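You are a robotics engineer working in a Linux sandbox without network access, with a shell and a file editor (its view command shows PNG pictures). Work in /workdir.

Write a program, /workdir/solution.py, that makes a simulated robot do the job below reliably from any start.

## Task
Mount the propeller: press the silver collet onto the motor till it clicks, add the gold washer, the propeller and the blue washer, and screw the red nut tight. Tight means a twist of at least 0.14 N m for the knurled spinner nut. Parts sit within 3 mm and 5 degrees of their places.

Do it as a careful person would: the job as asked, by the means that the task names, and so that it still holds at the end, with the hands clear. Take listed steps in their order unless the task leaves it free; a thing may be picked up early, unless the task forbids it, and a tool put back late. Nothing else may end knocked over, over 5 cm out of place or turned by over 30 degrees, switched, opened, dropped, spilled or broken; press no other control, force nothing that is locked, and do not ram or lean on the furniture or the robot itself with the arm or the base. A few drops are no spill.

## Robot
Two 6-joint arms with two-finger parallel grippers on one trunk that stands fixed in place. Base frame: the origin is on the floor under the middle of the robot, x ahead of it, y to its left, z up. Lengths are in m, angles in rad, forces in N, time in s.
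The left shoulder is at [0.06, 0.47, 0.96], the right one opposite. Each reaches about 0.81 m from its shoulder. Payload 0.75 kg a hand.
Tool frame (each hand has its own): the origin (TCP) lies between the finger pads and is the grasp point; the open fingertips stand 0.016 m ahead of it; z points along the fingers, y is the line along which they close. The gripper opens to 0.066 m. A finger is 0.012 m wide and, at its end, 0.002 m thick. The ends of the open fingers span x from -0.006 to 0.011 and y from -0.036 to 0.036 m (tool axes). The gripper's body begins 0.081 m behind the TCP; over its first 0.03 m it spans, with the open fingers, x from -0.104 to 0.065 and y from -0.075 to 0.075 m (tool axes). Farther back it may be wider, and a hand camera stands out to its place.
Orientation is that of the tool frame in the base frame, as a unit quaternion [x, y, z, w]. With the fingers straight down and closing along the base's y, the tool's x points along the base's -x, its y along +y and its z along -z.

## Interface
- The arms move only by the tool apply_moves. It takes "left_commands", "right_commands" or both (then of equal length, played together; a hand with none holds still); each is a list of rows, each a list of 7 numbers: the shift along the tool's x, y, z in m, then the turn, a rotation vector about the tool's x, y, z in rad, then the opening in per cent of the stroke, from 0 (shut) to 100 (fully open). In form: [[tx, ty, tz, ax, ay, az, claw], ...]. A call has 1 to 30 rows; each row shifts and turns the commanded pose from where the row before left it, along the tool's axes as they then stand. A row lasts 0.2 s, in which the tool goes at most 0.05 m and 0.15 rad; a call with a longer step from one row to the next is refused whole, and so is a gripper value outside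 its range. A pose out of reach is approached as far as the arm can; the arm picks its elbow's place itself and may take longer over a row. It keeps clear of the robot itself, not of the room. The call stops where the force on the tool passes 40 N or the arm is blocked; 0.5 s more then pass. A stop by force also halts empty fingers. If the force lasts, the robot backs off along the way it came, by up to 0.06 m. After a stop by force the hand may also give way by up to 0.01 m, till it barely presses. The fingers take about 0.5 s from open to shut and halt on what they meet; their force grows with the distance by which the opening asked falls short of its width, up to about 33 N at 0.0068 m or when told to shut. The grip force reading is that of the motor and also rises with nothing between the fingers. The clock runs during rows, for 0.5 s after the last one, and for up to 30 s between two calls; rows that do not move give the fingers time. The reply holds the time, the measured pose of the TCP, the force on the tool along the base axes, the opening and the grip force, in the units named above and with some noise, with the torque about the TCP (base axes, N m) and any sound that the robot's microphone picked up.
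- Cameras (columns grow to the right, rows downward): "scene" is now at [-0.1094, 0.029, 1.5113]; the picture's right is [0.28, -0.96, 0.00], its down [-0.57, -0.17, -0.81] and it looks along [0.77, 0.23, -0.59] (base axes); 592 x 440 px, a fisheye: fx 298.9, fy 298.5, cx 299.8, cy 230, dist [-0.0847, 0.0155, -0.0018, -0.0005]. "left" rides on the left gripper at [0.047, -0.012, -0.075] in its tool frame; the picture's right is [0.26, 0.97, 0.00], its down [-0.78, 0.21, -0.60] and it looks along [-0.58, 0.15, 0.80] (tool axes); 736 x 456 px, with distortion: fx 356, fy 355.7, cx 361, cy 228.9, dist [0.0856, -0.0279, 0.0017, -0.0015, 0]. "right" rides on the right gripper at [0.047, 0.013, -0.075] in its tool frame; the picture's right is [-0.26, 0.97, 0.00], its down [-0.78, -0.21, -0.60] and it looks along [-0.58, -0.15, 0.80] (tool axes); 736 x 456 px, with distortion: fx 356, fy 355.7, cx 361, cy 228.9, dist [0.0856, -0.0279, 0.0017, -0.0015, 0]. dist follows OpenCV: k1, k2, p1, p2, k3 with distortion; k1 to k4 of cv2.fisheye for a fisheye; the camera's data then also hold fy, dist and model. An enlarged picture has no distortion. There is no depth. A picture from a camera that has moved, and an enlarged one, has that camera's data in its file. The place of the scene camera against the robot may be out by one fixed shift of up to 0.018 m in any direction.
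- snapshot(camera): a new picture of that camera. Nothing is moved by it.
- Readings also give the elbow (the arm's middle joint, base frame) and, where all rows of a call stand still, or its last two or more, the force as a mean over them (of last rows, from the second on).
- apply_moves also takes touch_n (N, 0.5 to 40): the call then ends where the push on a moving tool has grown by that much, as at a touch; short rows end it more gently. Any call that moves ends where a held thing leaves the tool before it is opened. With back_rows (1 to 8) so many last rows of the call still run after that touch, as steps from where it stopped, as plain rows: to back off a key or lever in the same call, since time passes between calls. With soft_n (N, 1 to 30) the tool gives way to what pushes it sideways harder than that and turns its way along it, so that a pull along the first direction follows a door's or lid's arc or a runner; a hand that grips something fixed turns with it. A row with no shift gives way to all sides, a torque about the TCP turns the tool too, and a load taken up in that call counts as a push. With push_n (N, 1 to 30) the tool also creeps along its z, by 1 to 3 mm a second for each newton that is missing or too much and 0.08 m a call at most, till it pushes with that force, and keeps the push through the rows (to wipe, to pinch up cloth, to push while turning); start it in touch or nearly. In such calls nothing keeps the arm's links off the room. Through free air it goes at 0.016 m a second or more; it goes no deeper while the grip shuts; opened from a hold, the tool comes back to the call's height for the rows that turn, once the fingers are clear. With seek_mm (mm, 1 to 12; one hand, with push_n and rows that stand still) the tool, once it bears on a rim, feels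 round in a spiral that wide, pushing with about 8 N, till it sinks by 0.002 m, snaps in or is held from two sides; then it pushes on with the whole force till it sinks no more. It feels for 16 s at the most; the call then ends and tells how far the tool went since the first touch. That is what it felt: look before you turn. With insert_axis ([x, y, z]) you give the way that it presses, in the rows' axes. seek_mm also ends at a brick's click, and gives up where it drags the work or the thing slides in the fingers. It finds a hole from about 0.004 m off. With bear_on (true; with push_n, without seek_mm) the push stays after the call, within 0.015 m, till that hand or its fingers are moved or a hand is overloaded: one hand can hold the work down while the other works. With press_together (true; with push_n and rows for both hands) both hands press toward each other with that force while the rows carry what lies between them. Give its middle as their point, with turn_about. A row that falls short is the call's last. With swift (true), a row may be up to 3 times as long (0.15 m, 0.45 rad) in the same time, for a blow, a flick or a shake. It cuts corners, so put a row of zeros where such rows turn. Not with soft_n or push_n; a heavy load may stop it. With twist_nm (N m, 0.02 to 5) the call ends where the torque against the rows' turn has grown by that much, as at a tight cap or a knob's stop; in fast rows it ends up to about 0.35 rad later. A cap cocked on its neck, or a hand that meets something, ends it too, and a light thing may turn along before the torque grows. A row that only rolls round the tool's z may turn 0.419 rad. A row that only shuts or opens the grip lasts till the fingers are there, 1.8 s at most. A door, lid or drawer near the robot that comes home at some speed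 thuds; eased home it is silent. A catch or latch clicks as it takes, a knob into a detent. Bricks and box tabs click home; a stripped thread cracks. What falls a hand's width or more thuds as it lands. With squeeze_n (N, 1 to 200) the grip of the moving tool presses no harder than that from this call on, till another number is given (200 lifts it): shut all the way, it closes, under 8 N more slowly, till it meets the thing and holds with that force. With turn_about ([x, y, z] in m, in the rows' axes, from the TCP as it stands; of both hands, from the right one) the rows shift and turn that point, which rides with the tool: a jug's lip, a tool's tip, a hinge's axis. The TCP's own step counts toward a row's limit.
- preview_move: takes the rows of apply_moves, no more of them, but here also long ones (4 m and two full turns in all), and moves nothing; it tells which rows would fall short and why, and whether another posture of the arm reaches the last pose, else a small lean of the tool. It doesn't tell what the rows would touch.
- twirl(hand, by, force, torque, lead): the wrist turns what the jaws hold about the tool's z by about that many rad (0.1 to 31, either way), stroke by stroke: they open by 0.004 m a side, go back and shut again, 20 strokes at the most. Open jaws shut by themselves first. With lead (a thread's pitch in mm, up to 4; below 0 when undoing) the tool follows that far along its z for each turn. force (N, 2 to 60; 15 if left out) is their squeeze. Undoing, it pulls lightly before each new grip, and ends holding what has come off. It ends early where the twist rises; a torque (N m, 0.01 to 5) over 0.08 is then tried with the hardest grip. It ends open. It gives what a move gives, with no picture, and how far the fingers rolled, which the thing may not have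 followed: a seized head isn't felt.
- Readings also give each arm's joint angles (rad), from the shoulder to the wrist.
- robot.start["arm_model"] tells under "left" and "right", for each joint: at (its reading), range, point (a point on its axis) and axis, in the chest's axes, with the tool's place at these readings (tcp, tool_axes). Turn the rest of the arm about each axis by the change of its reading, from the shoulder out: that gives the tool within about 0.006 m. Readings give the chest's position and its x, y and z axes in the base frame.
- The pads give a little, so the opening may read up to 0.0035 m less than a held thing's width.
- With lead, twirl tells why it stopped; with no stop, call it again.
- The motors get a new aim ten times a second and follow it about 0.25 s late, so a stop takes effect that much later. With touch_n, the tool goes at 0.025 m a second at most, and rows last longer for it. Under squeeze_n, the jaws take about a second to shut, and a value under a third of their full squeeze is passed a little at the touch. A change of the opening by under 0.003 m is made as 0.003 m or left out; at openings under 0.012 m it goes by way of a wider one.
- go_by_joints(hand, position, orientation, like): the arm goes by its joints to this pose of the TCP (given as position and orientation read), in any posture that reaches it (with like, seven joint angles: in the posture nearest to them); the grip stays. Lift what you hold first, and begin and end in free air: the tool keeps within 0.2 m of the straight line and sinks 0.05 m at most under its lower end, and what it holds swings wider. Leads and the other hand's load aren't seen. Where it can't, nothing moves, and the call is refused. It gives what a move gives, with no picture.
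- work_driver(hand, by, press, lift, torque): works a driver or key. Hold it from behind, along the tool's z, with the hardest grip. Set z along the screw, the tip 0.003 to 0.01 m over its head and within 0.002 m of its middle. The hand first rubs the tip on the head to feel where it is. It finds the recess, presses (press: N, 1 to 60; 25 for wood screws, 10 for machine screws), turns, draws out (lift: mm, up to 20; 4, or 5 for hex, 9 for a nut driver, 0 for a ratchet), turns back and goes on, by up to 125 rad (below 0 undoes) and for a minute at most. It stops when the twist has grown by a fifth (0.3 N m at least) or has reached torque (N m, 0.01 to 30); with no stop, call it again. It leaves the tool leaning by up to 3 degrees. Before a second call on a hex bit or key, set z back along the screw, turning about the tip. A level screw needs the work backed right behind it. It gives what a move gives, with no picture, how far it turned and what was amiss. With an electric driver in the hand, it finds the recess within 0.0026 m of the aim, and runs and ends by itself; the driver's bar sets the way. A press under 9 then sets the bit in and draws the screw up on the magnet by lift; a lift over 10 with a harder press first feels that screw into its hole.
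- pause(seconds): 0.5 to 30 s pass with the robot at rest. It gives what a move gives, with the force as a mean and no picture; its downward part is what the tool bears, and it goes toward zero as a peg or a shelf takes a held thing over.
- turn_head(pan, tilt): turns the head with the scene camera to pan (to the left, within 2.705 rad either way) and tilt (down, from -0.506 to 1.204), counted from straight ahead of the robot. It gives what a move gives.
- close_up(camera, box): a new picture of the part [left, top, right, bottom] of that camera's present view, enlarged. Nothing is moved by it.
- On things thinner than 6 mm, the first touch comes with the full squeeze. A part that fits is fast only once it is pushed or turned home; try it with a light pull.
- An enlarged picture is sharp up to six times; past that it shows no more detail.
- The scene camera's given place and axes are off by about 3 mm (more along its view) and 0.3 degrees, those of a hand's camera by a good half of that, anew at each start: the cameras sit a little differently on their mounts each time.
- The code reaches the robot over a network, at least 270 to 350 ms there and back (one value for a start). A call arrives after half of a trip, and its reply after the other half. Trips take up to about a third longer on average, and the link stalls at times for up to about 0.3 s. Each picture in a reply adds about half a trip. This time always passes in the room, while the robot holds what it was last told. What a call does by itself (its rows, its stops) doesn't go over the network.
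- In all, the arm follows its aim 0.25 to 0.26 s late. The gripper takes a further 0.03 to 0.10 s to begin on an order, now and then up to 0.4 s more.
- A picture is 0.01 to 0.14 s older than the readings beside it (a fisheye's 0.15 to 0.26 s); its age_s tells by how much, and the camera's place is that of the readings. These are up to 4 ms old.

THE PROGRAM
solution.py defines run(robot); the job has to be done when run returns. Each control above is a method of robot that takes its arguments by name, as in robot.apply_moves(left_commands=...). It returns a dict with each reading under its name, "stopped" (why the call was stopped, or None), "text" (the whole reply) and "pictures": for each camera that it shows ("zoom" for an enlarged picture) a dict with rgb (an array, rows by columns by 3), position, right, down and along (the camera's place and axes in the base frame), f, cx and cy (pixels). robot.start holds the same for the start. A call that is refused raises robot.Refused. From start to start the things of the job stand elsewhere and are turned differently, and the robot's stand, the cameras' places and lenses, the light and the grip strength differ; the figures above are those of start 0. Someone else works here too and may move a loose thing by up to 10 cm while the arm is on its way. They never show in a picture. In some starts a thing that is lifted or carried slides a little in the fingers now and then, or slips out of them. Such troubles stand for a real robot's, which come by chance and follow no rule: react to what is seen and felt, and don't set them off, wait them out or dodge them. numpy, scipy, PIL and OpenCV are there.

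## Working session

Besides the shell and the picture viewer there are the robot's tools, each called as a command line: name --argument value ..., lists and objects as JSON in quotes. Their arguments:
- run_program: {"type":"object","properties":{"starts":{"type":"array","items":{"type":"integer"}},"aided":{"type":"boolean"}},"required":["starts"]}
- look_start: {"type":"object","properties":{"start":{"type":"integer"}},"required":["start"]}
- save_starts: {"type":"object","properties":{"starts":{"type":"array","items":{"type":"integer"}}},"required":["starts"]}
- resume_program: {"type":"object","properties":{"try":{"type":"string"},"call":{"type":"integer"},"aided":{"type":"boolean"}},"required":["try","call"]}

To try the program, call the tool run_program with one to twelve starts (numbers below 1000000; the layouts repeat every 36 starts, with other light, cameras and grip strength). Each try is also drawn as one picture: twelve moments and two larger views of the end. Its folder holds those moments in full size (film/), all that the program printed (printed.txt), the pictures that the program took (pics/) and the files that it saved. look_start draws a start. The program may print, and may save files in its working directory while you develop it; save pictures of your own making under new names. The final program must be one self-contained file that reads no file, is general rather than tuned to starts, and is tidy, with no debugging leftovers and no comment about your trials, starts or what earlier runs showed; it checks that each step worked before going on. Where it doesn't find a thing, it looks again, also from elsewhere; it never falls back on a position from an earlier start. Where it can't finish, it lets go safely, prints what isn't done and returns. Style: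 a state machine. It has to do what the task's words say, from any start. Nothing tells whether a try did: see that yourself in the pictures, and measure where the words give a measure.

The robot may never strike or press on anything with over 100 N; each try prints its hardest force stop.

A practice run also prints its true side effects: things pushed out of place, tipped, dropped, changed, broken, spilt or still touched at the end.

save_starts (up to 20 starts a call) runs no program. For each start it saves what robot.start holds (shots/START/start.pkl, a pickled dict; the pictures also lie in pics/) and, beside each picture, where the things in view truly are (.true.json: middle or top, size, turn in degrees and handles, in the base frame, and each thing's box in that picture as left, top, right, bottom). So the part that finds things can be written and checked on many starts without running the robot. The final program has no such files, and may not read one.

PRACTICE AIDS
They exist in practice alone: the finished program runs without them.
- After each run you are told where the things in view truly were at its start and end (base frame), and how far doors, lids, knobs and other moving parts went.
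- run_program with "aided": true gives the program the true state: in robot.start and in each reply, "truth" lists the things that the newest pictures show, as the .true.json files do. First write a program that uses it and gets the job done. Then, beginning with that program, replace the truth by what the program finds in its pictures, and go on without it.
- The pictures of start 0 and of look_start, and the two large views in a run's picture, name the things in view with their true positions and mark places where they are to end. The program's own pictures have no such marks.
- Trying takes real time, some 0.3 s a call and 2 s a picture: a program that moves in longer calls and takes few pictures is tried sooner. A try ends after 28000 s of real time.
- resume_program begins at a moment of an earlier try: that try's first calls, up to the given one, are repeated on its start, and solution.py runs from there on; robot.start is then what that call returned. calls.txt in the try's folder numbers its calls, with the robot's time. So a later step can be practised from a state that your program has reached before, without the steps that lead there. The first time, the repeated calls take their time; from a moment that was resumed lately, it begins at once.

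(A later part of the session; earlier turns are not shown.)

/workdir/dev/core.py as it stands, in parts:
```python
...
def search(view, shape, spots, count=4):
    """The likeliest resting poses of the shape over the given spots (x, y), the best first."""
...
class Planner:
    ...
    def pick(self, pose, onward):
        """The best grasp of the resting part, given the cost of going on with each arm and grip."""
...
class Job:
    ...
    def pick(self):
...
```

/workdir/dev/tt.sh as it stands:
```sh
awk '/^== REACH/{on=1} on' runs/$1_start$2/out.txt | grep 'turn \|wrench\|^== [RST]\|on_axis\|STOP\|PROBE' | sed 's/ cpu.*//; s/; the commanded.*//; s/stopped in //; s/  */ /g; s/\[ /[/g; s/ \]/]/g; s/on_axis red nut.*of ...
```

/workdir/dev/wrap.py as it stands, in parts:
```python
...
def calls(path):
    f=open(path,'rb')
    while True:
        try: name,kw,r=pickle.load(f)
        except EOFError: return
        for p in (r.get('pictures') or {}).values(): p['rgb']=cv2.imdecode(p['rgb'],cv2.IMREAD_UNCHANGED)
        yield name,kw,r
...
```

run_program --starts '[216,217,218,219,220,221,222,223,224,225,226,227]'

```text
start 216: the program ran to its end; ended at 876 s after 355 calls; force stops 0; side effects: none; picture: runs/025_start216/film.png
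truly, at the start (base frame, m): drive washer middle [0.502, 0.175, 0.867], turned 157.0 degrees; propeller middle [0.403, 0.21, 0.866], turned -94.0 degrees; prop washer middle [0.416, -0.101, 0.881], turned -70.0 degrees; collet middle [0.454, 0.23, 0.866], turned 167.0 degrees; knurled spinner nut middle [0.458, -0.183, 0.875], turned -91.0 degrees; peg block middle [0.432, -0.067, 0.872], turned -70.0 degrees
truly, at the end (base frame, m): drive washer middle [0.505, 0.055, 0.974], turned 151.0 degrees; propeller middle [0.505, 0.055, 0.987], turned 109.0 degrees; prop washer middle [0.505, 0.055, 0.995], turned -120.0 degrees; collet middle [0.505, 0.055, 0.986], turned 66.0 degrees; knurled spinner nut middle [0.505, 0.055, 1.017], turned -93.0 degrees
truly, parts that move: multimeter dial turns from -50 (shut) to 50 (open) degrees: -50 at the start, -50 to -50 on the way, -50 at the end
The silver collet is mounted.
The gold washer is mounted.
The propeller is mounted.
The blue washer is mounted.
The nut withstands a twist of 0.54 N m.
The red nut is mounted.

start 217: the program ran to its end; ended at 1065 s after 397 calls; force stops 0; side effects: none; picture: runs/025_start217/film.png
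truly, at the start (base frame, m): drive washer middle [0.416, 0.204, 0.869], turned 25.0 degrees; propeller middle [0.433, 0.305, 0.867], turned 71.0 degrees; prop washer middle [0.418, -0.031, 0.881], turned -107.0 degrees; collet middle [0.491, -0.128, 0.866], turned -92.0 degrees; knurled spinner nut middle [0.372, -0.036, 0.875], turned -50.0 degrees; peg block middle [0.452, -0.012, 0.872], turned -107.0 degrees
truly, at the end (base frame, m): drive washer middle [0.505, 0.105, 0.974], turned -54.0 degrees; propeller middle [0.505, 0.105, 0.987], turned 121.0 degrees; prop washer middle [0.505, 0.105, 0.995], turned 166.0 degrees; collet middle [0.505, 0.105, 0.986], turned 140.0 degrees; knurled spinner nut middle [0.505, 0.105, 1.017], turned -170.0 degrees
truly, parts that move: multimeter dial turns from -50 (shut) to 50 (open) degrees: -50 at the start, -50 to -50 on the way, -50 at the end
The silver collet is mounted.
The gold washer is mounted.
The propeller is mounted.
The blue washer is mounted.
The nut withstands a twist of 0.41 N m.
The red nut is mounted.

start 218: the program ran to its end; ended at 1290 s after 458 calls; force stops 0; side effects: prop nut is still touched; picture: runs/025_start218/film.png
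truly, at the start (base frame, m): drive washer middle [0.445, 0.16, 0.867], turned 84.0 degrees; propeller middle [0.277, 0.221, 0.866], turned -100.0 degrees; prop washer middle [0.316, -0.198, 0.881], turned -110.0 degrees; collet middle [0.275, 0.024, 0.866], turned -131.0 degrees; knurled spinner nut middle [0.261, -0.224, 0.875], turned -122.0 degrees; peg block middle [0.351, -0.182, 0.872], turned -110.0 degrees; flight battery middle [0.59, -0.05, 0.876], turned -86.0 degrees; multimeter lead middle [0.565, 0.097, 0.868]; spare wing rib middle [0.55, 0.255, 0.862], turned -87.0 degrees; flight battery middle [0.566, -0.388, 0.876], turned -90.0 degrees
truly, at the end (base frame, m): drive washer middle [0.405, 0.005, 0.974], turned 86.0 degrees; propeller middle [0.405, 0.005, 0.987], turned -81.0 degrees; collet middle [0.405, 0.005, 0.986], turned -95.0 degrees; knurled spinner nut middle [0.037, 0.092, 0.846], turned -77.0 degrees; battery plug middle [0.566, -0.424, 0.894], turned -90.0 degrees; black battery lead middle [0.598, -0.534, 0.871]; red battery lead middle [0.601, -0.527, 0.871]; flight controller middle [0.613, -0.538, 0.869], turned 46.0 degrees; yellow data tail middle [0.635, -0.564, 0.895]; flight battery middle [0.566, -0.388, 0.876], turned -90.0 degrees; teal data tail middle [0.635, -0.566, 0.893]
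truly, parts that move: multimeter dial turns from -50 (shut) to 50 (open) degrees: -50 at the start, -50 to -50 on the way, -50 at the end; master switch turns from -12 (shut) to 12 (open) degrees: -12 at the start, -12 to -12 on the way, -12 at the end; tweezers prong turns from 0 (shut) to 5 (open) degrees: -0 at the start, -0 to -0 on the way, -0 at the end
The silver collet is mounted.
PICK was interrupted: stopped in row 9 (left hand): the held thing left the tool; the commanded pose is now the measured one
The gold washer is mounted.
The propeller is mounted.
The blue washer is mounted.
ALIGN was interrupted: stopped in row 28 (right hand): the held thing left the tool; the commanded pose is now the measured one
Not mounted: red nut

start 219: the program ran to its end; ended at 989 s after 398 calls; force stops 0; side effects: none; picture: runs/025_start219/film.png
truly, at the start (base frame, m): drive washer middle [0.358, 0.158, 0.867], turned 143.0 degrees; propeller middle [0.319, 0.333, 0.866], turned -104.0 degrees; prop washer middle [0.344, 0.016, 0.881], turned -90.0 degrees; collet middle [0.392, 0.375, 0.866], turned -174.0 degrees; knurled spinner nut middle [0.415, 0.097, 0.885], turned 51.0 degrees; spare wing rib middle [0.6, 0.405, 0.862], turned -87.0 degrees; multimeter lead middle [0.615, 0.248, 0.868]; peg block middle [0.371, 0.043, 0.872], turned -90.0 degrees
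truly, at the end (base frame, m): drive washer middle [0.455, 0.155, 0.974], turned 12.0 degrees; propeller middle [0.455, 0.155, 0.987], turned 102.0 degrees; prop washer middle [0.455, 0.155, 0.995], turned -86.0 degrees; knurled spinner nut middle [0.455, 0.155, 1.018], turned 145.0 degrees
truly, parts that move: multimeter dial turns from -50 (shut) to 50 (open) degrees: -50 at the start, -50 to -50 on the way, -50 at the end; master switch turns from -12 (shut) to 12 (open) degrees: -12 at the start, -12 to -12 on the way, -12 at the end
The silver collet is mounted.
The gold washer is mounted.
PICK was interrupted: stopped in row 9 (left hand): the held thing left the tool; the commanded pose is now the measured one
The propeller is mounted.
The blue washer is mounted.
ALIGN was interrupted: stopped in row 7 (left hand): the held thing left the tool; the commanded pose is now the measured one
ALIGN was interrupted: the part has slipped out
The nut withstands a twist of 0.26 N m.
The red nut is mounted.

start 220: the program ran to its end; ended at 911 s after 349 calls; force stops 0; side effects: none; picture: runs/025_start220/film.png
truly, at the start (base frame, m): drive washer middle [0.279, 0.209, 0.867], turned -53.0 degrees; propeller middle [0.327, 0.288, 0.866], turned -83.0 degrees; collet middle [0.384, -0.07, 0.866], turned 173.0 degrees; knurled spinner nut middle [0.399, 0.153, 0.883], turned 62.0 degrees; multimeter lead middle [0.565, 0.198, 0.868]; black battery lead middle [0.598, -0.434, 0.871]; red battery lead middle [0.601, -0.427, 0.871]; spare wing rib middle [0.55, 0.355, 0.862], turned -87.0 degrees; peg block middle [0.471, -0.04, 0.872], turned -115.0 degrees; flight controller middle [0.613, -0.438, 0.869], turned 46.0 degrees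; yellow data tail middle [0.635, -0.464, 0.895]; teal data tail middle [0.635, -0.466, 0.893]; lilac data tail middle [0.637, -0.463, 0.891]; flight battery middle [0.566, -0.288, 0.876], turned -90.0 degrees; black heat-shrink middle [0.653, -0.499, 0.904], turned -90.0 degrees; receiver plug middle [0.629, -0.484, 0.868], turned 46.0 degrees
truly, at the end (base frame, m): drive washer middle [0.405, 0.105, 0.974], turned -151.0 degrees; propeller middle [0.405, 0.105, 0.987], turned -118.0 degrees; prop washer middle [0.405, 0.105, 0.995], turned -135.0 degrees; knurled spinner nut middle [0.405, 0.105, 1.018], turned -31.0 degrees
truly, parts that move: multimeter dial turns from -50 (shut) to 50 (open) degrees: -50 at the start, -50 to -50 on the way, -50 at the end; transmitter switch turns from -12 (shut) to 12 (open) degrees: -12 at the start, -12 to -12 on the way, -12 at the end; tweezers prong turns from 0 (shut) to 5 (open) degrees: -0 at the start, -0 to -0 on the way, -0 at the end
The silver collet is mounted.
The gold washer is mounted.
The propeller is mounted.
The blue washer is mounted.
The nut withstands a twist of 0.27 N m.
The red nut is mounted.

start 221: the program ran to its end; ended at 927 s after 358 calls; force stops 0; side effects: none; picture: runs/025_start221/film.png
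truly, at the start (base frame, m): drive washer middle [0.361, 0.184, 0.872], turned 44.0 degrees; propeller middle [0.343, 0.163, 0.866], turned -110.0 degrees; prop washer middle [0.333, -0.103, 0.881], turned -97.0 degrees; collet middle [0.33, -0.208, 0.866], turned -93.0 degrees; knurled spinner nut middle [0.463, -0.102, 0.875], turned -19.0 degrees; peg block middle [0.363, -0.08, 0.872], turned -97.0 degrees; multimeter lead middle [0.565, 0.147, 0.868]; flight battery middle [0.59, 0.0, 0.876], turned -86.0 degrees
truly, at the end (base frame, m): drive washer middle [0.405, 0.055, 0.974], turned -79.0 degrees; propeller middle [0.405, 0.054, 0.987], turned 0.0 degrees; prop washer middle [0.405, 0.054, 0.995], turned -136.0 degrees; knurled spinner nut middle [0.405, 0.055, 1.017], turned -85.0 degrees; black battery lead middle [0.598, -0.484, 0.871]; battery plug middle [0.566, -0.374, 0.894], turned -90.0 degrees; red battery lead middle [0.601, -0.477, 0.871]
truly, parts that move: multimeter dial turns from -50 (shut) to 50 (open) degrees: -50 at the start, -50 to -50 on the way, -50 at the end
The silver collet is mounted.
The gold washer is mounted.
The propeller is mounted.
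The blue washer is mounted.
The nut withstands a twist of 0.35 N m.
The red nut is mounted.

start 222: the program ran to its end; ended at 1188 s after 470 calls; force stops 0; side effects: none; picture: runs/025_start222/film.png
truly, at the start (base frame, m): drive washer middle [0.476, 0.217, 0.872], turned -59.0 degrees; propeller middle [0.455, 0.369, 0.866], turned -63.0 degrees; prop washer middle [0.507, -0.007, 0.881], turned -76.0 degrees; collet middle [0.381, 0.047, 0.866], turned -160.0 degrees; knurled spinner nut middle [0.483, -0.072, 0.875], turned 1.0 degrees; peg block middle [0.526, 0.026, 0.872], turned -76.0 degrees
truly, at the end (base frame, m): drive washer middle [0.505, 0.155, 0.974], turned -116.0 degrees; propeller middle [0.505, 0.154, 0.987], turned 18.0 degrees; prop washer middle [0.505, 0.155, 0.995], turned -117.0 degrees; knurled spinner nut middle [0.505, 0.155, 1.018], turned 134.0 degrees
truly, parts that move: multimeter dial turns from -50 (shut) to 50 (open) degrees: -50 at the start, -50 to -50 on the way, -50 at the end; transmitter switch turns from -12 (shut) to 12 (open) degrees: -12 at the start, -12 to -12 on the way, -12 at the end
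The silver collet is mounted.
The gold washer is mounted.
The propeller is mounted.
The blue washer is mounted.
PICK was interrupted: stopped in row 9 (left hand): the held thing left the tool; the commanded pose is now the measured one
PICK was interrupted: stopped in row 8 (left hand): the held thing left the tool; the commanded pose is now the measured one
The nut withstands a twist of 0.28 N m.
The red nut is mounted.

start 223: the program ran to its end; ended at 924 s after 360 calls; force stops 0; side effects: none; picture: runs/025_start223/film.png
truly, at the start (base frame, m): drive washer middle [0.342, 0.263, 0.867], turned -16.0 degrees; propeller middle [0.424, 0.309, 0.866], turned -102.0 degrees; prop washer middle [0.401, 0.011, 0.881], turned -115.0 degrees; collet middle [0.426, 0.218, 0.869], turned 99.0 degrees; knurled spinner nut middle [0.396, 0.175, 0.874], turned 68.0 degrees; peg block middle [0.437, 0.024, 0.872], turned -115.0 degrees; multimeter lead middle [0.615, 0.248, 0.868]; spare wing rib middle [0.6, 0.405, 0.862], turned -87.0 degrees
truly, at the end (base frame, m): drive washer middle [0.455, 0.155, 0.974], turned 27.0 degrees; propeller middle [0.455, 0.155, 0.987], turned 27.0 degrees; prop washer middle [0.455, 0.155, 0.995], turned 128.0 degrees; knurled spinner nut middle [0.455, 0.155, 1.017], turned 86.0 degrees
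truly, parts that move: multimeter dial turns from -50 (shut) to 50 (open) degrees: -50 at the start, -50 to -50 on the way, -50 at the end; master switch turns from -12 (shut) to 12 (open) degrees: -12 at the start, -12 to -12 on the way, -12 at the end
The silver collet is mounted.
The gold washer is mounted.
The propeller is mounted.
The blue washer is mounted.
The nut withstands a twist of 0.43 N m.
The red nut is mounted.

start 224: the program ran to its end; ended at 880 s after 342 calls; force stops 0; side effects: none; picture: runs/025_start224/film.png
truly, at the start (base frame, m): drive washer middle [0.368, -0.26, 0.867], turned 72.0 degrees; propeller middle [0.349, 0.184, 0.866], turned -131.0 degrees; prop washer middle [0.293, -0.162, 0.881], turned -90.0 degrees; collet middle [0.398, -0.137, 0.866], turned -85.0 degrees; knurled spinner nut middle [0.245, -0.047, 0.875], turned 154.0 degrees; peg block middle [0.32, -0.135, 0.872], turned -90.0 degrees; multimeter lead middle [0.515, 0.098, 0.868]; flight battery middle [0.54, -0.05, 0.876], turned -86.0 degrees; flight battery middle [0.516, -0.388, 0.876], turned -90.0 degrees; battery plug middle [0.516, -0.424, 0.894], turned -90.0 degrees; spare wing rib middle [0.5, 0.255, 0.862], turned -87.0 degrees; multimeter plug middle [0.573, 0.04, 0.864], turned 21.0 degrees; long black supply lead middle [0.554, -0.38, 0.863]; long red supply lead middle [0.556, -0.385, 0.863]; multimeter dial middle [0.646, 0.12, 0.902], turned to -50.0 degrees (shut -50.0, open 50.0); flight battery middle [0.615, -0.05, 0.876], turned -90.0 degrees
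truly, at the end (base frame, m): drive washer middle [0.355, 0.005, 0.974], turned 8.0 degrees; propeller middle [0.355, 0.005, 0.987], turned 140.0 degrees; prop washer middle [0.355, 0.005, 0.995], turned -100.0 degrees; knurled spinner nut middle [0.355, 0.005, 1.017], turned -60.0 degrees; black battery lead middle [0.548, -0.534, 0.871]; red battery lead middle [0.551, -0.527, 0.871]; flight controller middle [0.563, -0.538, 0.869], turned 46.0 degrees; yellow data tail middle [0.585, -0.564, 0.895]; teal data tail middle [0.585, -0.566, 0.893]; lilac data tail middle [0.587, -0.563, 0.891]; flight battery middle [0.516, -0.388, 0.876], turned -90.0 degrees; black heat-shrink middle [0.603, -0.599, 0.904], turned -90.0 degrees; blue tape wrap middle [0.569, -0.639, 0.863], turned -166.0 degrees; receiver plug middle [0.579, -0.584, 0.868], turned 46.0 degrees; red supply lead middle [0.596, -0.635, 0.88]; black supply lead middle [0.599, -0.638, 0.88]
truly, parts that move: multimeter dial turns from -50 (shut) to 50 (open) degrees: -50 at the start, -50 to -50 on the way, -50 at the end; voltage knob turns from -150 (shut) to 150 (open) degrees: -150 at the start, -150 to -150 on the way, -150 at the end
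The silver collet is mounted.
The gold washer is mounted.
The propeller is mounted.
The blue washer is mounted.
The nut withstands a twist of 0.30 N m.
The red nut is mounted.

start 225: the program ran to its end; ended at 1273 s after 474 calls; force stops 0; side effects: prop nut on the floor; picture: runs/025_start225/film.png
truly, at the start (base frame, m): drive washer middle [0.482, -0.177, 0.867], turned -104.0 degrees; propeller middle [0.382, 0.189, 0.866], turned 91.0 degrees; prop washer middle [0.338, -0.207, 0.881], turned -80.0 degrees; collet middle [0.449, 0.073, 0.87], turned 65.0 degrees; knurled spinner nut middle [0.278, -0.053, 0.875], turned -81.0 degrees; peg block middle [0.36, -0.176, 0.872], turned -80.0 degrees; multimeter lead middle [0.565, 0.098, 0.868]; flight battery middle [0.59, -0.05, 0.876], turned -86.0 degrees; spare wing rib middle [0.55, 0.255, 0.862], turned -87.0 degrees; flight battery middle [0.566, -0.388, 0.876], turned -90.0 degrees; battery plug middle [0.566, -0.424, 0.894], turned -90.0 degrees; long black supply lead middle [0.604, -0.38, 0.863]
truly, at the end (base frame, m): drive washer middle [0.405, 0.005, 0.974], turned -96.0 degrees; propeller middle [0.405, 0.005, 0.987], turned 100.0 degrees; prop washer middle [0.405, 0.005, 0.995], turned 19.0 degrees; collet middle [0.405, 0.005, 0.986], turned 80.0 degrees; battery plug middle [0.566, -0.424, 0.894], turned -90.0 degrees; black battery lead middle [0.598, -0.534, 0.871]; red battery lead middle [0.601, -0.527, 0.871]; flight controller middle [0.613, -0.538, 0.869], turned 46.0 degrees; flight battery middle [0.566, -0.388, 0.876], turned -90.0 degrees; yellow data tail middle [0.635, -0.564, 0.895]; teal data tail middle [0.635, -0.566, 0.893];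 lilac data tail middle [0.637, -0.563, 0.891]
truly, parts that move: multimeter dial turns from -50 (shut) to 50 (open) degrees: -50 at the start, -50 to -50 on the way, -50 at the end; output key slides from 0 (shut) to 2 (open) mm: -0 at the start, -0 to -0 on the way, -0 at the end; supply power switch turns from -12 (shut) to 12 (open) degrees: -12 at the start, -12 to -12 on the way, -12 at the end
The silver collet is mounted.
The gold washer is mounted.
The propeller is mounted.
The blue washer is mounted.
PICK was interrupted: stopped in row 7 (right hand): the held thing left the tool; the commanded pose is now the measured one
SWEEP was interrupted: the arm fell short
Not mounted: red nut

start 226: the program ran to its end; ended at 902 s after 350 calls; force stops 0; side effects: none; picture: runs/025_start226/film.png
truly, at the start (base frame, m): drive washer middle [0.506, -0.02, 0.867], turned 52.0 degrees; propeller middle [0.393, 0.361, 0.866], turned -117.0 degrees; prop washer middle [0.393, 0.088, 0.881], turned -90.0 degrees; collet middle [0.446, 0.208, 0.874], turned -90.0 degrees; knurled spinner nut middle [0.312, 0.176, 0.875], turned -170.0 degrees; peg block middle [0.42, 0.115, 0.872], turned -90.0 degrees; multimeter lead middle [0.615, 0.348, 0.868]; spare wing rib middle [0.6, 0.505, 0.862], turned -87.0 degrees; flight battery middle [0.64, 0.2, 0.876], turned -86.0 degrees; multimeter plug middle [0.673, 0.29, 0.864], turned 21.0 degrees; transmitter switch middle [0.629, -0.645, 0.905], turned to -12.0 degrees (shut -12.0, open 12.0)
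truly, at the end (base frame, m): drive washer middle [0.455, 0.255, 0.974], turned -10.0 degrees; propeller middle [0.456, 0.255, 0.987], turned -61.0 degrees; prop washer middle [0.456, 0.255, 0.995], turned -93.0 degrees; collet middle [0.455, 0.255, 0.986], turned 120.0 degrees; knurled spinner nut middle [0.455, 0.255, 1.018], turned 139.0 degrees; spare wing rib middle [0.6, 0.505, 0.862], turned -87.0 degrees; transmitter switch middle [0.629, -0.645, 0.905], turned to -12.0 degrees (shut -12.0, open 12.0)
truly, parts that move: transmitter switch turns from -12 (shut) to 12 (open) degrees: -12 at the start, -12 to -12 on the way, -12 at the end; multimeter dial turns from -50 (shut) to 50 (open) degrees: -50 at the start, -50 to -50 on the way, -50 at the end
The silver collet is mounted.
The gold washer is mounted.
The propeller is mounted.
The blue washer is mounted.
The nut withstands a twist of 0.26 N m.
The red nut is mounted.

start 227: the program ran to its end; ended at 991 s after 378 calls; force stops 0; side effects: none; picture: runs/025_start227/film.png
truly, at the start (base frame, m): drive washer middle [0.537, -0.166, 0.867], turned -55.0 degrees; propeller middle [0.428, 0.091, 0.866], turned 153.0 degrees; prop washer middle [0.381, -0.231, 0.881], turned -94.0 degrees; collet middle [0.395, -0.158, 0.875], turned 38.0 degrees; knurled spinner nut middle [0.358, -0.053, 0.874], turned 46.0 degrees; peg block middle [0.41, -0.206, 0.872], turned -94.0 degrees; multimeter lead middle [0.615, 0.047, 0.868]; spare wing rib middle [0.6, 0.205, 0.862], turned -87.0 degrees
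truly, at the end (base frame, m): drive washer middle [0.455, -0.045, 0.974], turned -40.0 degrees; propeller middle [0.455, -0.045, 0.987], turned 83.0 degrees; prop washer middle [0.455, -0.045, 0.995], turned 13.0 degrees; collet middle [0.455, -0.045, 0.986], turned -149.0 degrees; knurled spinner nut middle [0.455, -0.045, 1.017], turned 129.0 degrees
truly, parts that move: multimeter dial turns from -50 (shut) to 50 (open) degrees: -50 at the start, -50 to -50 on the way, -50 at the end
The silver collet is mounted.
The gold washer is mounted.
The propeller is mounted.
The blue washer is mounted.
The nut withstands a twist of 0.28 N m.
The red nut is mounted.
```

```bash
cd /workdir; for d in runs/025_*; do echo "$d: $(cat $d/printed.txt | sed 's/The //; s/ is mounted./+/; s/; the commanded.*//' | tr '\n' ' ' | cut -c1-400)"; done
```

```text
runs/025_start216: silver collet+ gold washer+ propeller+ blue washer+ nut withstands a twist of 0.54 N m. red nut+ 
runs/025_start217: silver collet+ gold washer+ propeller+ blue washer+ nut withstands a twist of 0.41 N m. red nut+ 
runs/025_start218: silver collet+ PICK was interrupted: stopped in row 9 (left hand): the held thing left the tool gold washer+ propeller+ blue washer+ ALIGN was interrupted: stopped in row 28 (right hand): the held thing left the tool Not mounted: red nut 
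runs/025_start219: silver collet+ gold washer+ PICK was interrupted: stopped in row 9 (left hand): the held thing left the tool propeller+ blue washer+ ALIGN was interrupted: stopped in row 7 (left hand): the held thing left the tool ALIGN was interrupted: the part has slipped out nut withstands a twist of 0.26 N m. red nut+ 
runs/025_start220: silver collet+ gold washer+ propeller+ blue washer+ nut withstands a twist of 0.27 N m. red nut+ 
runs/025_start221: silver collet+ gold washer+ propeller+ blue washer+ nut withstands a twist of 0.35 N m. red nut+ 
runs/025_start222: silver collet+ gold washer+ propeller+ blue washer+ PICK was interrupted: stopped in row 9 (left hand): the held thing left the tool PICK was interrupted: stopped in row 8 (left hand): the held thing left the tool nut withstands a twist of 0.28 N m. red nut+ 
runs/025_start223: silver collet+ gold washer+ propeller+ blue washer+ nut withstands a twist of 0.43 N m. red nut+ 
runs/025_start224: silver collet+ gold washer+ propeller+ blue washer+ nut withstands a twist of 0.30 N m. red nut+ 
runs/025_start225: silver collet+ gold washer+ propeller+ blue washer+ PICK was interrupted: stopped in row 7 (right hand): the held thing left the tool SWEEP was interrupted: the arm fell short Not mounted: red nut 
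runs/025_start226: silver collet+ gold washer+ propeller+ blue washer+ nut withstands a twist of 0.26 N m. red nut+ 
runs/025_start227: silver collet+ gold washer+ propeller+ blue washer+ nut withstands a twist of 0.28 N m. red nut+ 
```

```bash
cd /workdir; python3 - <<'E'
import glob,re
for f in sorted(glob.glob('runs/019_*/out.txt')+glob.glob('runs/02[024]_start*/out.txt')):
    plan=None;first=False;w=None;pick=None
    for l in open(f):
        if l.startswith('   plan'): plan=re.sub(r' relay.*',' R',l.strip()[5:]); first=True
        if 'fit[pick]' in l: pick=re.search(r'T\[.*?\]',l); pick=pick and pick[0]
        m=re.search(r'grip 0 .* w ([\d.]+) ff ([\d.]+)',l)
        if m and first: w=m[1],m[2]
        if 'in_fingers' in l and first:
            first=False; d=[float(x) for x in re.search(r'moved\(tool\) \[([^\]]*)',l)[1].split()]
            if max(abs(d[0]),abs(d[2]))>4 or abs(d[4])>8: print(f[5:17],'SLIDE',plan,w,d[0],d[2],d[4],pick)
        if 'interrupted' in l and ('left the tool' in l or 'slipped' in l): print(f[5:17],'OUT  ',plan,w,l[:5],re.findall(r'row \d+',l),pick); first=False
E
grep -n "left the tool" -B6 -A3 runs/025_start225/calls.txt | cut -c1-160 | head -30; grep -n "left the tool" runs/025_start218/calls.txt | cut -c1-160
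```

```text
019_start145 OUT   silver collet cost 2.1 right h 13.0 lean -100 sh 0.0 R ('13.5', '24.9') SET_D ['row 23'] T[491 -128 6 t96 y-92.0]
019_start145 OUT   silver collet cost 1.4 right h 13.0 lean -55 sh 0.0 ('14.6', '25.3') PICK  ['row 9'] T[479 -160 6 t96 y-27.0]
019_start152 SLIDE propeller cost 0.0 left h 9.0 lean -35 sh 0.0 ('20.8', '33.2') 3.3 5.8 8.3 T[349 184 6 t0 y-131.0]
019_start152 OUT   red nut cost 0.5 right h 8.5 lean -55 sh 0.0 ('28.6', '32.7') PICK  ['row 7'] T[274 183 14 t104 y-8.0]
019_start152 OUT   red nut cost 2.5 right h 8.5 lean -55 sh 0.0 ('28.2', '33.2') PICK  ['row 9'] T[278 184 14 t104 y-10.0]
020_start181 OUT   silver collet cost 2.3 right h 14.0 lean -100 sh 0.0 R ('13.1', '33.1') PICK  ['row 7'] T[491 -128 6 t96 y-92.0]
020_start183 OUT   red nut cost 1.3 left h 8.5 lean -55 sh 0.0 ('28.9', '22.8') SCREW ['row 26'] T[349 175 14 t104 y31.0]
020_start183 OUT   red nut cost 1.3 left h 8.5 lean -55 sh 0.0 ('28.9', '22.8') SCREW ['row 26'] T[349 175 14 t104 y31.0]
020_start183 OUT   red nut cost 1.3 left h 8.5 lean -55 sh 0.0 ('28.9', '22.8') SCREW ['row 26'] T[349 175 14 t104 y31.0]
020_start183 OUT   red nut cost 1.3 left h 8.5 lean -55 sh 0.0 ('28.9', '22.8') SCREW ['row 26'] T[349 175 14 t104 y31.0]
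020_start183 OUT   red nut cost 1.3 left h 8.5 lean -55 sh 0.0 ('28.9', '22.8') SCREW ['row 26'] T[349 175 14 t104 y31.0]
020_start184 OUT   red nut cost 0.9 left h 8.5 lean -30 sh 0.0 R ('28.9', '28.8') SET_D ['row 10'] T[399 153 23 t90 y62.0]
020_start185 SLIDE gold washer cost 0.1 left h 8.5 lean -30 sh 0.0 ('26.4', '33.2') 2.6 8.1 8.4 T[361 184 12 t28 y44.0]
020_start186 SLIDE silver collet cost 4.6 left h 14.0 lean 55 sh 2.0 ('10.5', '33.2') 2.1 -2.4 16.8 T[381 47 6 t96 y-160.0]
020_start186 OUT   red nut cost 0.5 right h 8.0 lean 120 sh 0.0 R ('28.8', '33.6') PICK  ['row 7'] T[483 -72 15 t90 y1.0]
020_start187 OUT   red nut cost 0.4 left h 8.5 lean -50 sh 0.0 ('28.1', '33.0') SCREW ['row 26'] T[343 95 14 t104 y-140.0]
020_start187 OUT   red nut cost 0.4 left h 8.5 lean -50 sh 0.0 ('28.1', '33.0') SCREW ['row 26'] T[343 95 14 t104 y-140.0]
020_start187 OUT   red nut cost 0.4 left h 8.5 lean -50 sh 0.0 ('28.1', '33.0') SCREW ['row 26'] T[343 95 14 t104 y-140.0]
020_start190 OUT   red nut cost 0.1 left h 8.5 lean -35 sh 0.0 ('29.1', '33.3') SCREW ['row 4'] T[312 176 15 t90 y-170.0]
020_start190 OUT   red nut cost 0.1 left h 8.5 lean -35 sh 0.0 ('29.1', '33.3') SCREW ['row 27'] T[312 176 15 t90 y-170.0]
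020_start190 OUT   red nut cost 0.1 left h 8.5 lean -35 sh 0.0 ('29.1', '33.3') SCREW ['row 26'] T[312 176 15 t90 y-170.0]
020_start190 OUT   red nut cost 0.1 left h 8.5 lean -35 sh 0.0 ('29.1', '33.3') SCREW ['row 27'] T[312 176 15 t90 y-170.0]
020_start190 OUT   red nut cost 0.1 left h 8.5 lean -35 sh 0.0 ('29.1', '33.3') SCREW ['row 26'] T[312 176 15 t90 y-170.0]
020_start190 OUT   red nut cost 0.1 left h 8.5 lean -35 sh 0.0 ('29.1', '33.3') SCREW ['row 27'] T[312 176 15 t90 y-170.0]
022_start197 SLIDE propeller cost 0.0 left h 9.0 lean -35 sh 0.0 ('21.0', '26.9') 4.4 1.2 1.4 T[389 279 6 t0 y-138.0]
022_start198 SLIDE gold washer cost 0.0 right h 8.5 lean -35 sh 0.0 ('26.2', '33.5') -3.7 4.9 3.3 T[360 18 7 t0 y62.0]
022_start198 SLIDE propeller cost 0.1 left h 9.0 lean -40 sh 0.0 ('20.7', '33.3') -4.2 1.0 -1.5 T[481 96 6 t0 y-61.0]
022_start199 SLIDE propeller cost 0.0 left h 9.0 lean -35 sh 0.0 ('21.1', '21.4') 0.3 4.5 1.1 T[292 186 6 t0 y74.0]
022_start199 SLIDE red nut cost 1.1 left h 8.5 lean -55 sh 0.0 ('28.4', '20.3') 1.4 -4.8 -7.0 T[388 -103 24 t104 y133.0]
022_start202 SLIDE silver collet cost 1.2 left h 15.0 lean -45 sh 0.0 ('10.5', '33.2') 0.9 -2.0 -24.6 T[345 -146 6 t96 y-127.0]
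024_start204 OUT   red nut cost 1.5 right h 8.5 lean -55 sh 0.0 ('28.9', '32.2') PICK  ['row 9'] T[410 -214 15 t90 y-142.0]
024_start210 SLIDE silver collet cost 0.9 left h 15.0 lean -45 sh 0.0 ('10.6', '32.8') -1.0 -1.8 -10.1 T[296 94 6 t96 y104.0]
024_start215 SLIDE silver collet cost 1.6 left h 15.0 lean 55 sh 0.0 ('10.5', '25.7') 1.1 4.3 -1.4 T[304 299 6 t96 y125.0]
```

View /workdir/runs/025_start218/film.png

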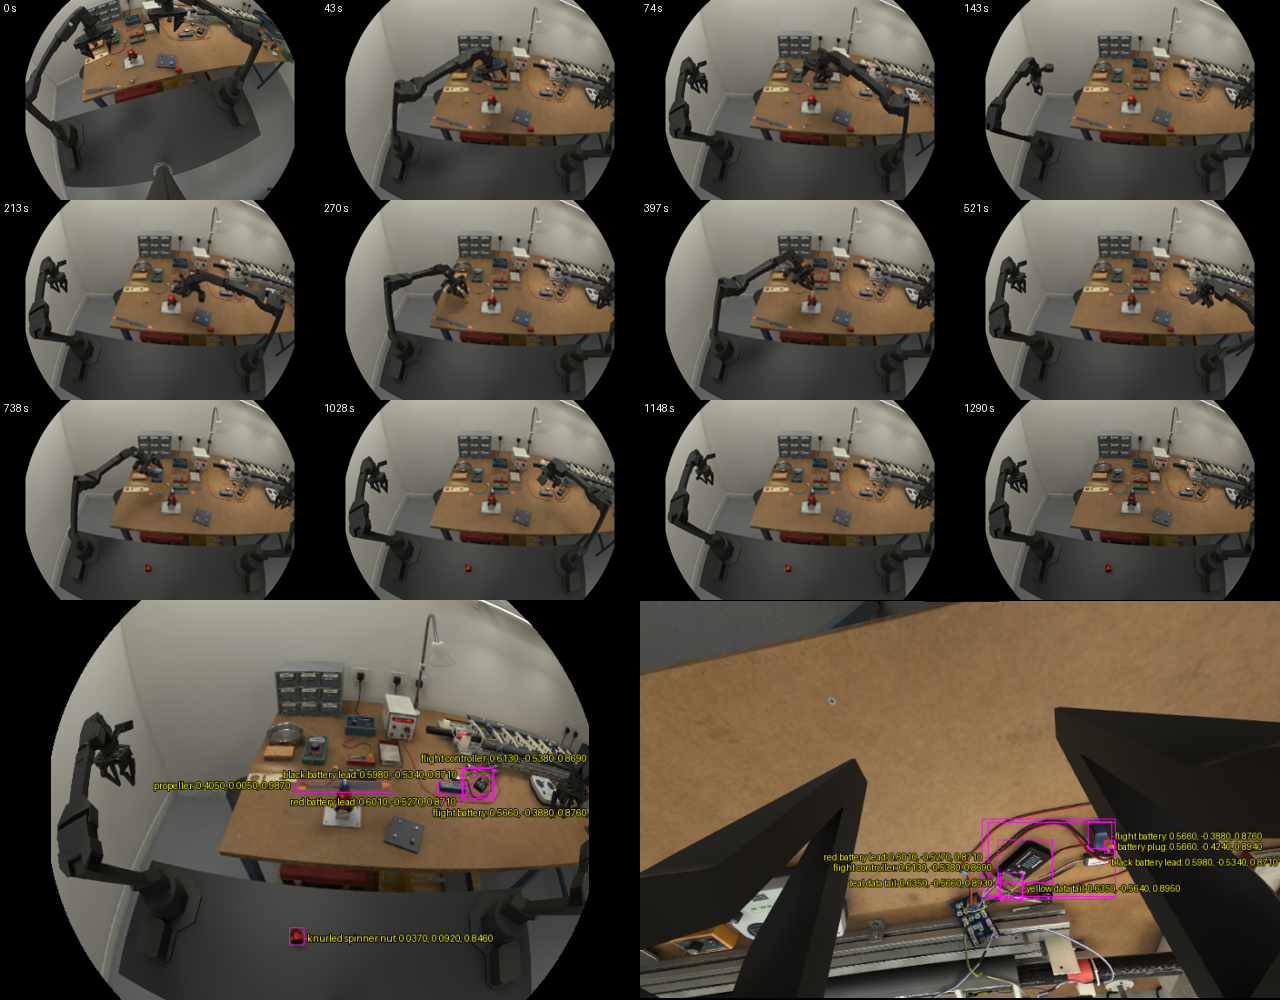

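```bash
cd /workdir; python3 - <<'E'
L=open('runs/025_start225/calls.txt').read().split('\n')
print('\n'.join(l[:130] for l in L[205:250]))
E
cat dev/wrap.py | head -60; ls runs/025_start225/pics | awk -F_ '$1>250 && $1<290' | grep png | tr '\n' ' '
```

```text
206 514.0 s close_up
207 515.1 s close_up
208 515.6 s close_up
209 516.2 s close_up
210 516.7 s close_up
211 517.2 s close_up
212 517.8 s close_up
213 518.3 s close_up
214 518.9 s close_up
215 522.2 s close_up
216 530.0 s apply_moves
217 534.8 s apply_moves
218 535.2 s snapshot
219 536.1 s close_up
220 538.7 s apply_moves
221 540.8 s apply_moves
222 542.0 s apply_moves
223 543.4 s apply_moves
224 546.0 s apply_moves
225 553.3 s apply_moves
226 560.3 s apply_moves
227 565.0 s apply_moves
228 565.3 s snapshot
229 566.3 s close_up
230 566.8 s close_up
231 569.8 s apply_moves
232 571.0 s apply_moves
233 590.1 s apply_moves
234 590.5 s snapshot
235 591.6 s close_up
236 592.2 s close_up
237 594.1 s go_by_joints
238 595.4 s apply_moves
239 597.9 s apply_moves
240 604.8 s apply_moves
241 607.0 s apply_moves
242 607.4 s close_up
243 608.3 s close_up
244 608.8 s close_up
245 609.4 s close_up
246 609.9 s close_up
247 610.4 s close_up
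248 611.0 s close_up
249 611.5 s close_up
250 612.0 s close_up
"""logging proxy round the robot"""
import pickle,cv2,numpy as np,contextlib,sys,os,traceback,time
class Proxy:
    def __init__(s,robot):
        s._r=robot; s.Refused=robot.Refused; s.start=robot.start; s._f=open('calls.pkl','wb'); s.n=0; s._put('start',{},robot.start); s.last=robot.start; s.clock=0
    def _put(s,name,kw,r):
        r=dict(r)
        if r.get('pictures'): r['pictures']={k:dict(p,rgb=cv2.imencode('.png',p['rgb'])[1]) for k,p in r['pictures'].items()}
        pickle.dump((name,kw,r),s._f); s._f.flush()
    def __getattr__(s,name):
        def call(**kw):
            s.n+=1
            try: r=getattr(s._r,name)(**kw)
            except s.Refused as e: s._put(name,kw,{'refused':str(e)}); print('REFUSED',name,e); raise
            s._put(name,kw,r); s.last=r; s.clock=r.get('clock',s.clock)
            if r.get('stopped'): print(f'   [{s.n}] STOP',r['stopped'])
            return r
        return call
def calls(path):
    f=open(path,'rb')
    while True:
        try: name,kw,r=pickle.load(f)
        except EOFError: return
        for p in (r.get('pictures') or {}).values(): p['rgb']=cv2.imdecode(p['rgb'],cv2.IMREAD_UNCHANGED)
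        yield name,kw,r
def launch(robot,main):
    cv2.setNumThreads(1)
    with open('out.txt','w',buffering=1) as f, contextlib.redirect_stdout(f):
        try: main(Proxy(robot))
        except Exception: traceback.print_exc(file=f); raise
253_right.png 254_zoom.png 264_right.png 265_zoom.png 266_zoom.png 271_right.png 272_zoom.png 273_zoom.png 279_zoom.png 280_zoom.png 281_zoom.png 282_zoom.png 283_zoom.png 284_zoom.png 285_zoom.png 286_zoom.png 287_zoom.png 288_zoom.png 
```

```bash
cd /workdir; sed -n '251,268p' runs/025_start225/calls.txt | tr '\n' ';'; ls runs/025_start225/pics | awk -F_ '$1>288 && $1<320' | grep png | grep -v zoom| tr '\n' ' '; python3 - <<'E'
for s in (222,218,219):
    L=[l.split() for l in open(f'runs/025_start{s}/calls.txt')]
    seq=''.join({'apply_moves':'m','snapshot':'S','close_up':'c','go_by_joints':'J'}.get(l[3],'?') for l in L)
    print(s); 
    for k in range(100,len(seq),100): print(k+1,' '.join(seq[k:k+100][j:j+10] for j in range(0,100,10)))
E
```

```text
251 615.9 s close_up;252 623.5 s apply_moves;253 626.4 s apply_moves;254 626.7 s snapshot;255 627.7 s close_up;256 630.0 s apply_moves;257 630.3 s snapshot;258 631.3 s close_up;259 633.1 s apply_moves;260 635.2 s apply_moves;261 636.5 s apply_moves;262 637.7 s apply_moves;263 639.0 s apply_moves;264 641.7 s apply_moves;265 643.0 s apply_moves;266 644.1 s go_by_joints;267 646.5 s apply_moves;268 653.5 s apply_moves;292_right.png 295_right.png 222
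101 mmmmmmmmmm mSccmmmmSc cJmmmccccc ccccmmScmm mmmmmmSccm mSccJmmmmc cccccccccm mScmmmmmmm mmmSccmmmm mmSccJmmSc
201 cmmmSccJmm SccmmmSccJ mmmmcccccc ccccmmScmm mmmmmSccmm mmmmmccccc ccccmmScmm mmmScmScmm mmmmmmJmmm cccccccccc
301 mmScmmmmSc mScmmmmmJm mmcmmScmmc ccccccccmm ScmmmmmScm Scmmmmmmmm mSccmmmJmm mmcmmmmScc mmmmmmmmmm mmmmmmmmmm
401 mmmmmmmmSc cmmmmmmmmm mmmmmmmScc mmmmmmmmmm mmmmmmmmmm mmmmmmmmmm mmmmmmmmmc   
218
101 cmmmmmJmmc ccccccccmm ScmmmScmmc cccccccmmS cmmmScmmmm mSccmmmmSc cJmmmmcccc cccccmScmm mmmSccmmmm SccJmmmmcc
201 ccccccccmm ScmmmmmmmS ccmmmmSccJ mmmmcccccc ccccmScmmm mmmmJmmccc cccccccmmS cmScmmScmm cmmScmmccc ccccccmmSc
301 mScmmScmSm mmmScmScmS mmmmScmScm SmmmmScmmS cmmSmccccc cccccmmScm ScmScmSmSc mScmmmSmmS mmmSmScmSc mmcccccccc
401 cmmScmScmm ScmmcmmScm mccccccccc mmScmmScmm ScmSmScmSc mmmSmmmm    
219
101 SccmmSccJm mmmccccccc ccmmScmmmm mmJmmmcccc cccccmScmm ScmmmmmmSc cmmmmmmmcc ccccccmmSc mScmmmmmmm SccmmSccJm
201 mmmccccccc cccmmScmmm mmSccmmmmm SccJmmmccc cccccccmmS cmScmmmmmm mJmmmccccc cccccmmScm mScmmmmmmm SccmmJmmmm
301 mmmcmmmScc mmmmmmmmmm mmmmmmmmSc cmmmmmmmmm mmmSccmmmm mmmmmmmmmm mmmmmmmmmm mmmmmmmmmm mmmmmmmmmm mmmmmmmc
```

```bash
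cd /workdir && ls && ls dev src && wc -l src/*.py solution.py
```

```text
__pycache__
build.py
dev
pics
runs
sheet.py
shots
solution.py
src
start0
tab.py
v
dev:
__pycache__
base.py
cam.py
cl.py
core.py
dbg.py
exp1.py
exp2.py
geo.pkl
geo2.pkl
leads.pkl
load.py
m1.txt
m2.txt
mock.py
mock0.txt
mock1.txt
mock10.txt
mock11.txt
mock2.txt
mock3.txt
mock4.txt
mock5.txt
mock6.txt
mock7.txt
mock8.txt
mock9.txt
prep0.pkl
prep1.pkl
prep10.pkl
prep11.pkl
prep2.pkl
prep3.pkl
prep4.pkl
prep5.pkl
prep6.pkl
prep7.pkl
prep8.pkl
prep9.pkl
reg.py
rig.py
show.py
sol_v1.py
src_bak1
stub.py
summ.py
survey_probe.py
t1.py
t10.py
t11.py
t12.py
t13.py
t14.py
t15.py
t16.py
t17.py
t18.py
t19.py
t2.py
t20.py
t21.py
t22.py
t23.py
t24.py
t25.py
t26.py
t27.py
t28.py
t3.py
t30.py
t31.py
t32.py
t33.py
t34.py
t35.py
t36.py
t37.py
t38.py
t39.py
t4.py
t40.py
t41.py
t42.py
t5.py
t50.py
t51.py
t52.py
t53.py
t54.py
t55.py
t6.py
t7.py
t8.py
t9.py
tri.pkl
tt.sh
world0.pkl
world1.pkl
world10.pkl
world11.pkl
world2.pkl
world3.pkl
world4.pkl
world5.pkl
world6.pkl
world7.pkl
world8.pkl
world9.pkl
wrap.py

src:
00_head.py
10_geometry.py
20_view.py
25_hand.py
30_shapes.py
35_parts.py
38_search.py
40_bench.py
50_kinematics.py
55_arm.py
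60_eyes.py
65_room.py
70_plan.py
75_wrench.py
80_job.py
    24 src/00_head.py
    77 src/10_geometry.py
   147 src/20_view.py
    36 src/25_hand.py
   276 src/30_shapes.py
    24 src/35_parts.py
   164 src/38_search.py
   116 src/40_bench.py
   125 src/50_kinematics.py
   193 src/55_arm.py
    78 src/60_eyes.py
   102 src/65_room.py
   280 src/70_plan.py
    92 src/75_wrench.py
   575 src/80_job.py
  2309 solution.py
  4618 total
```

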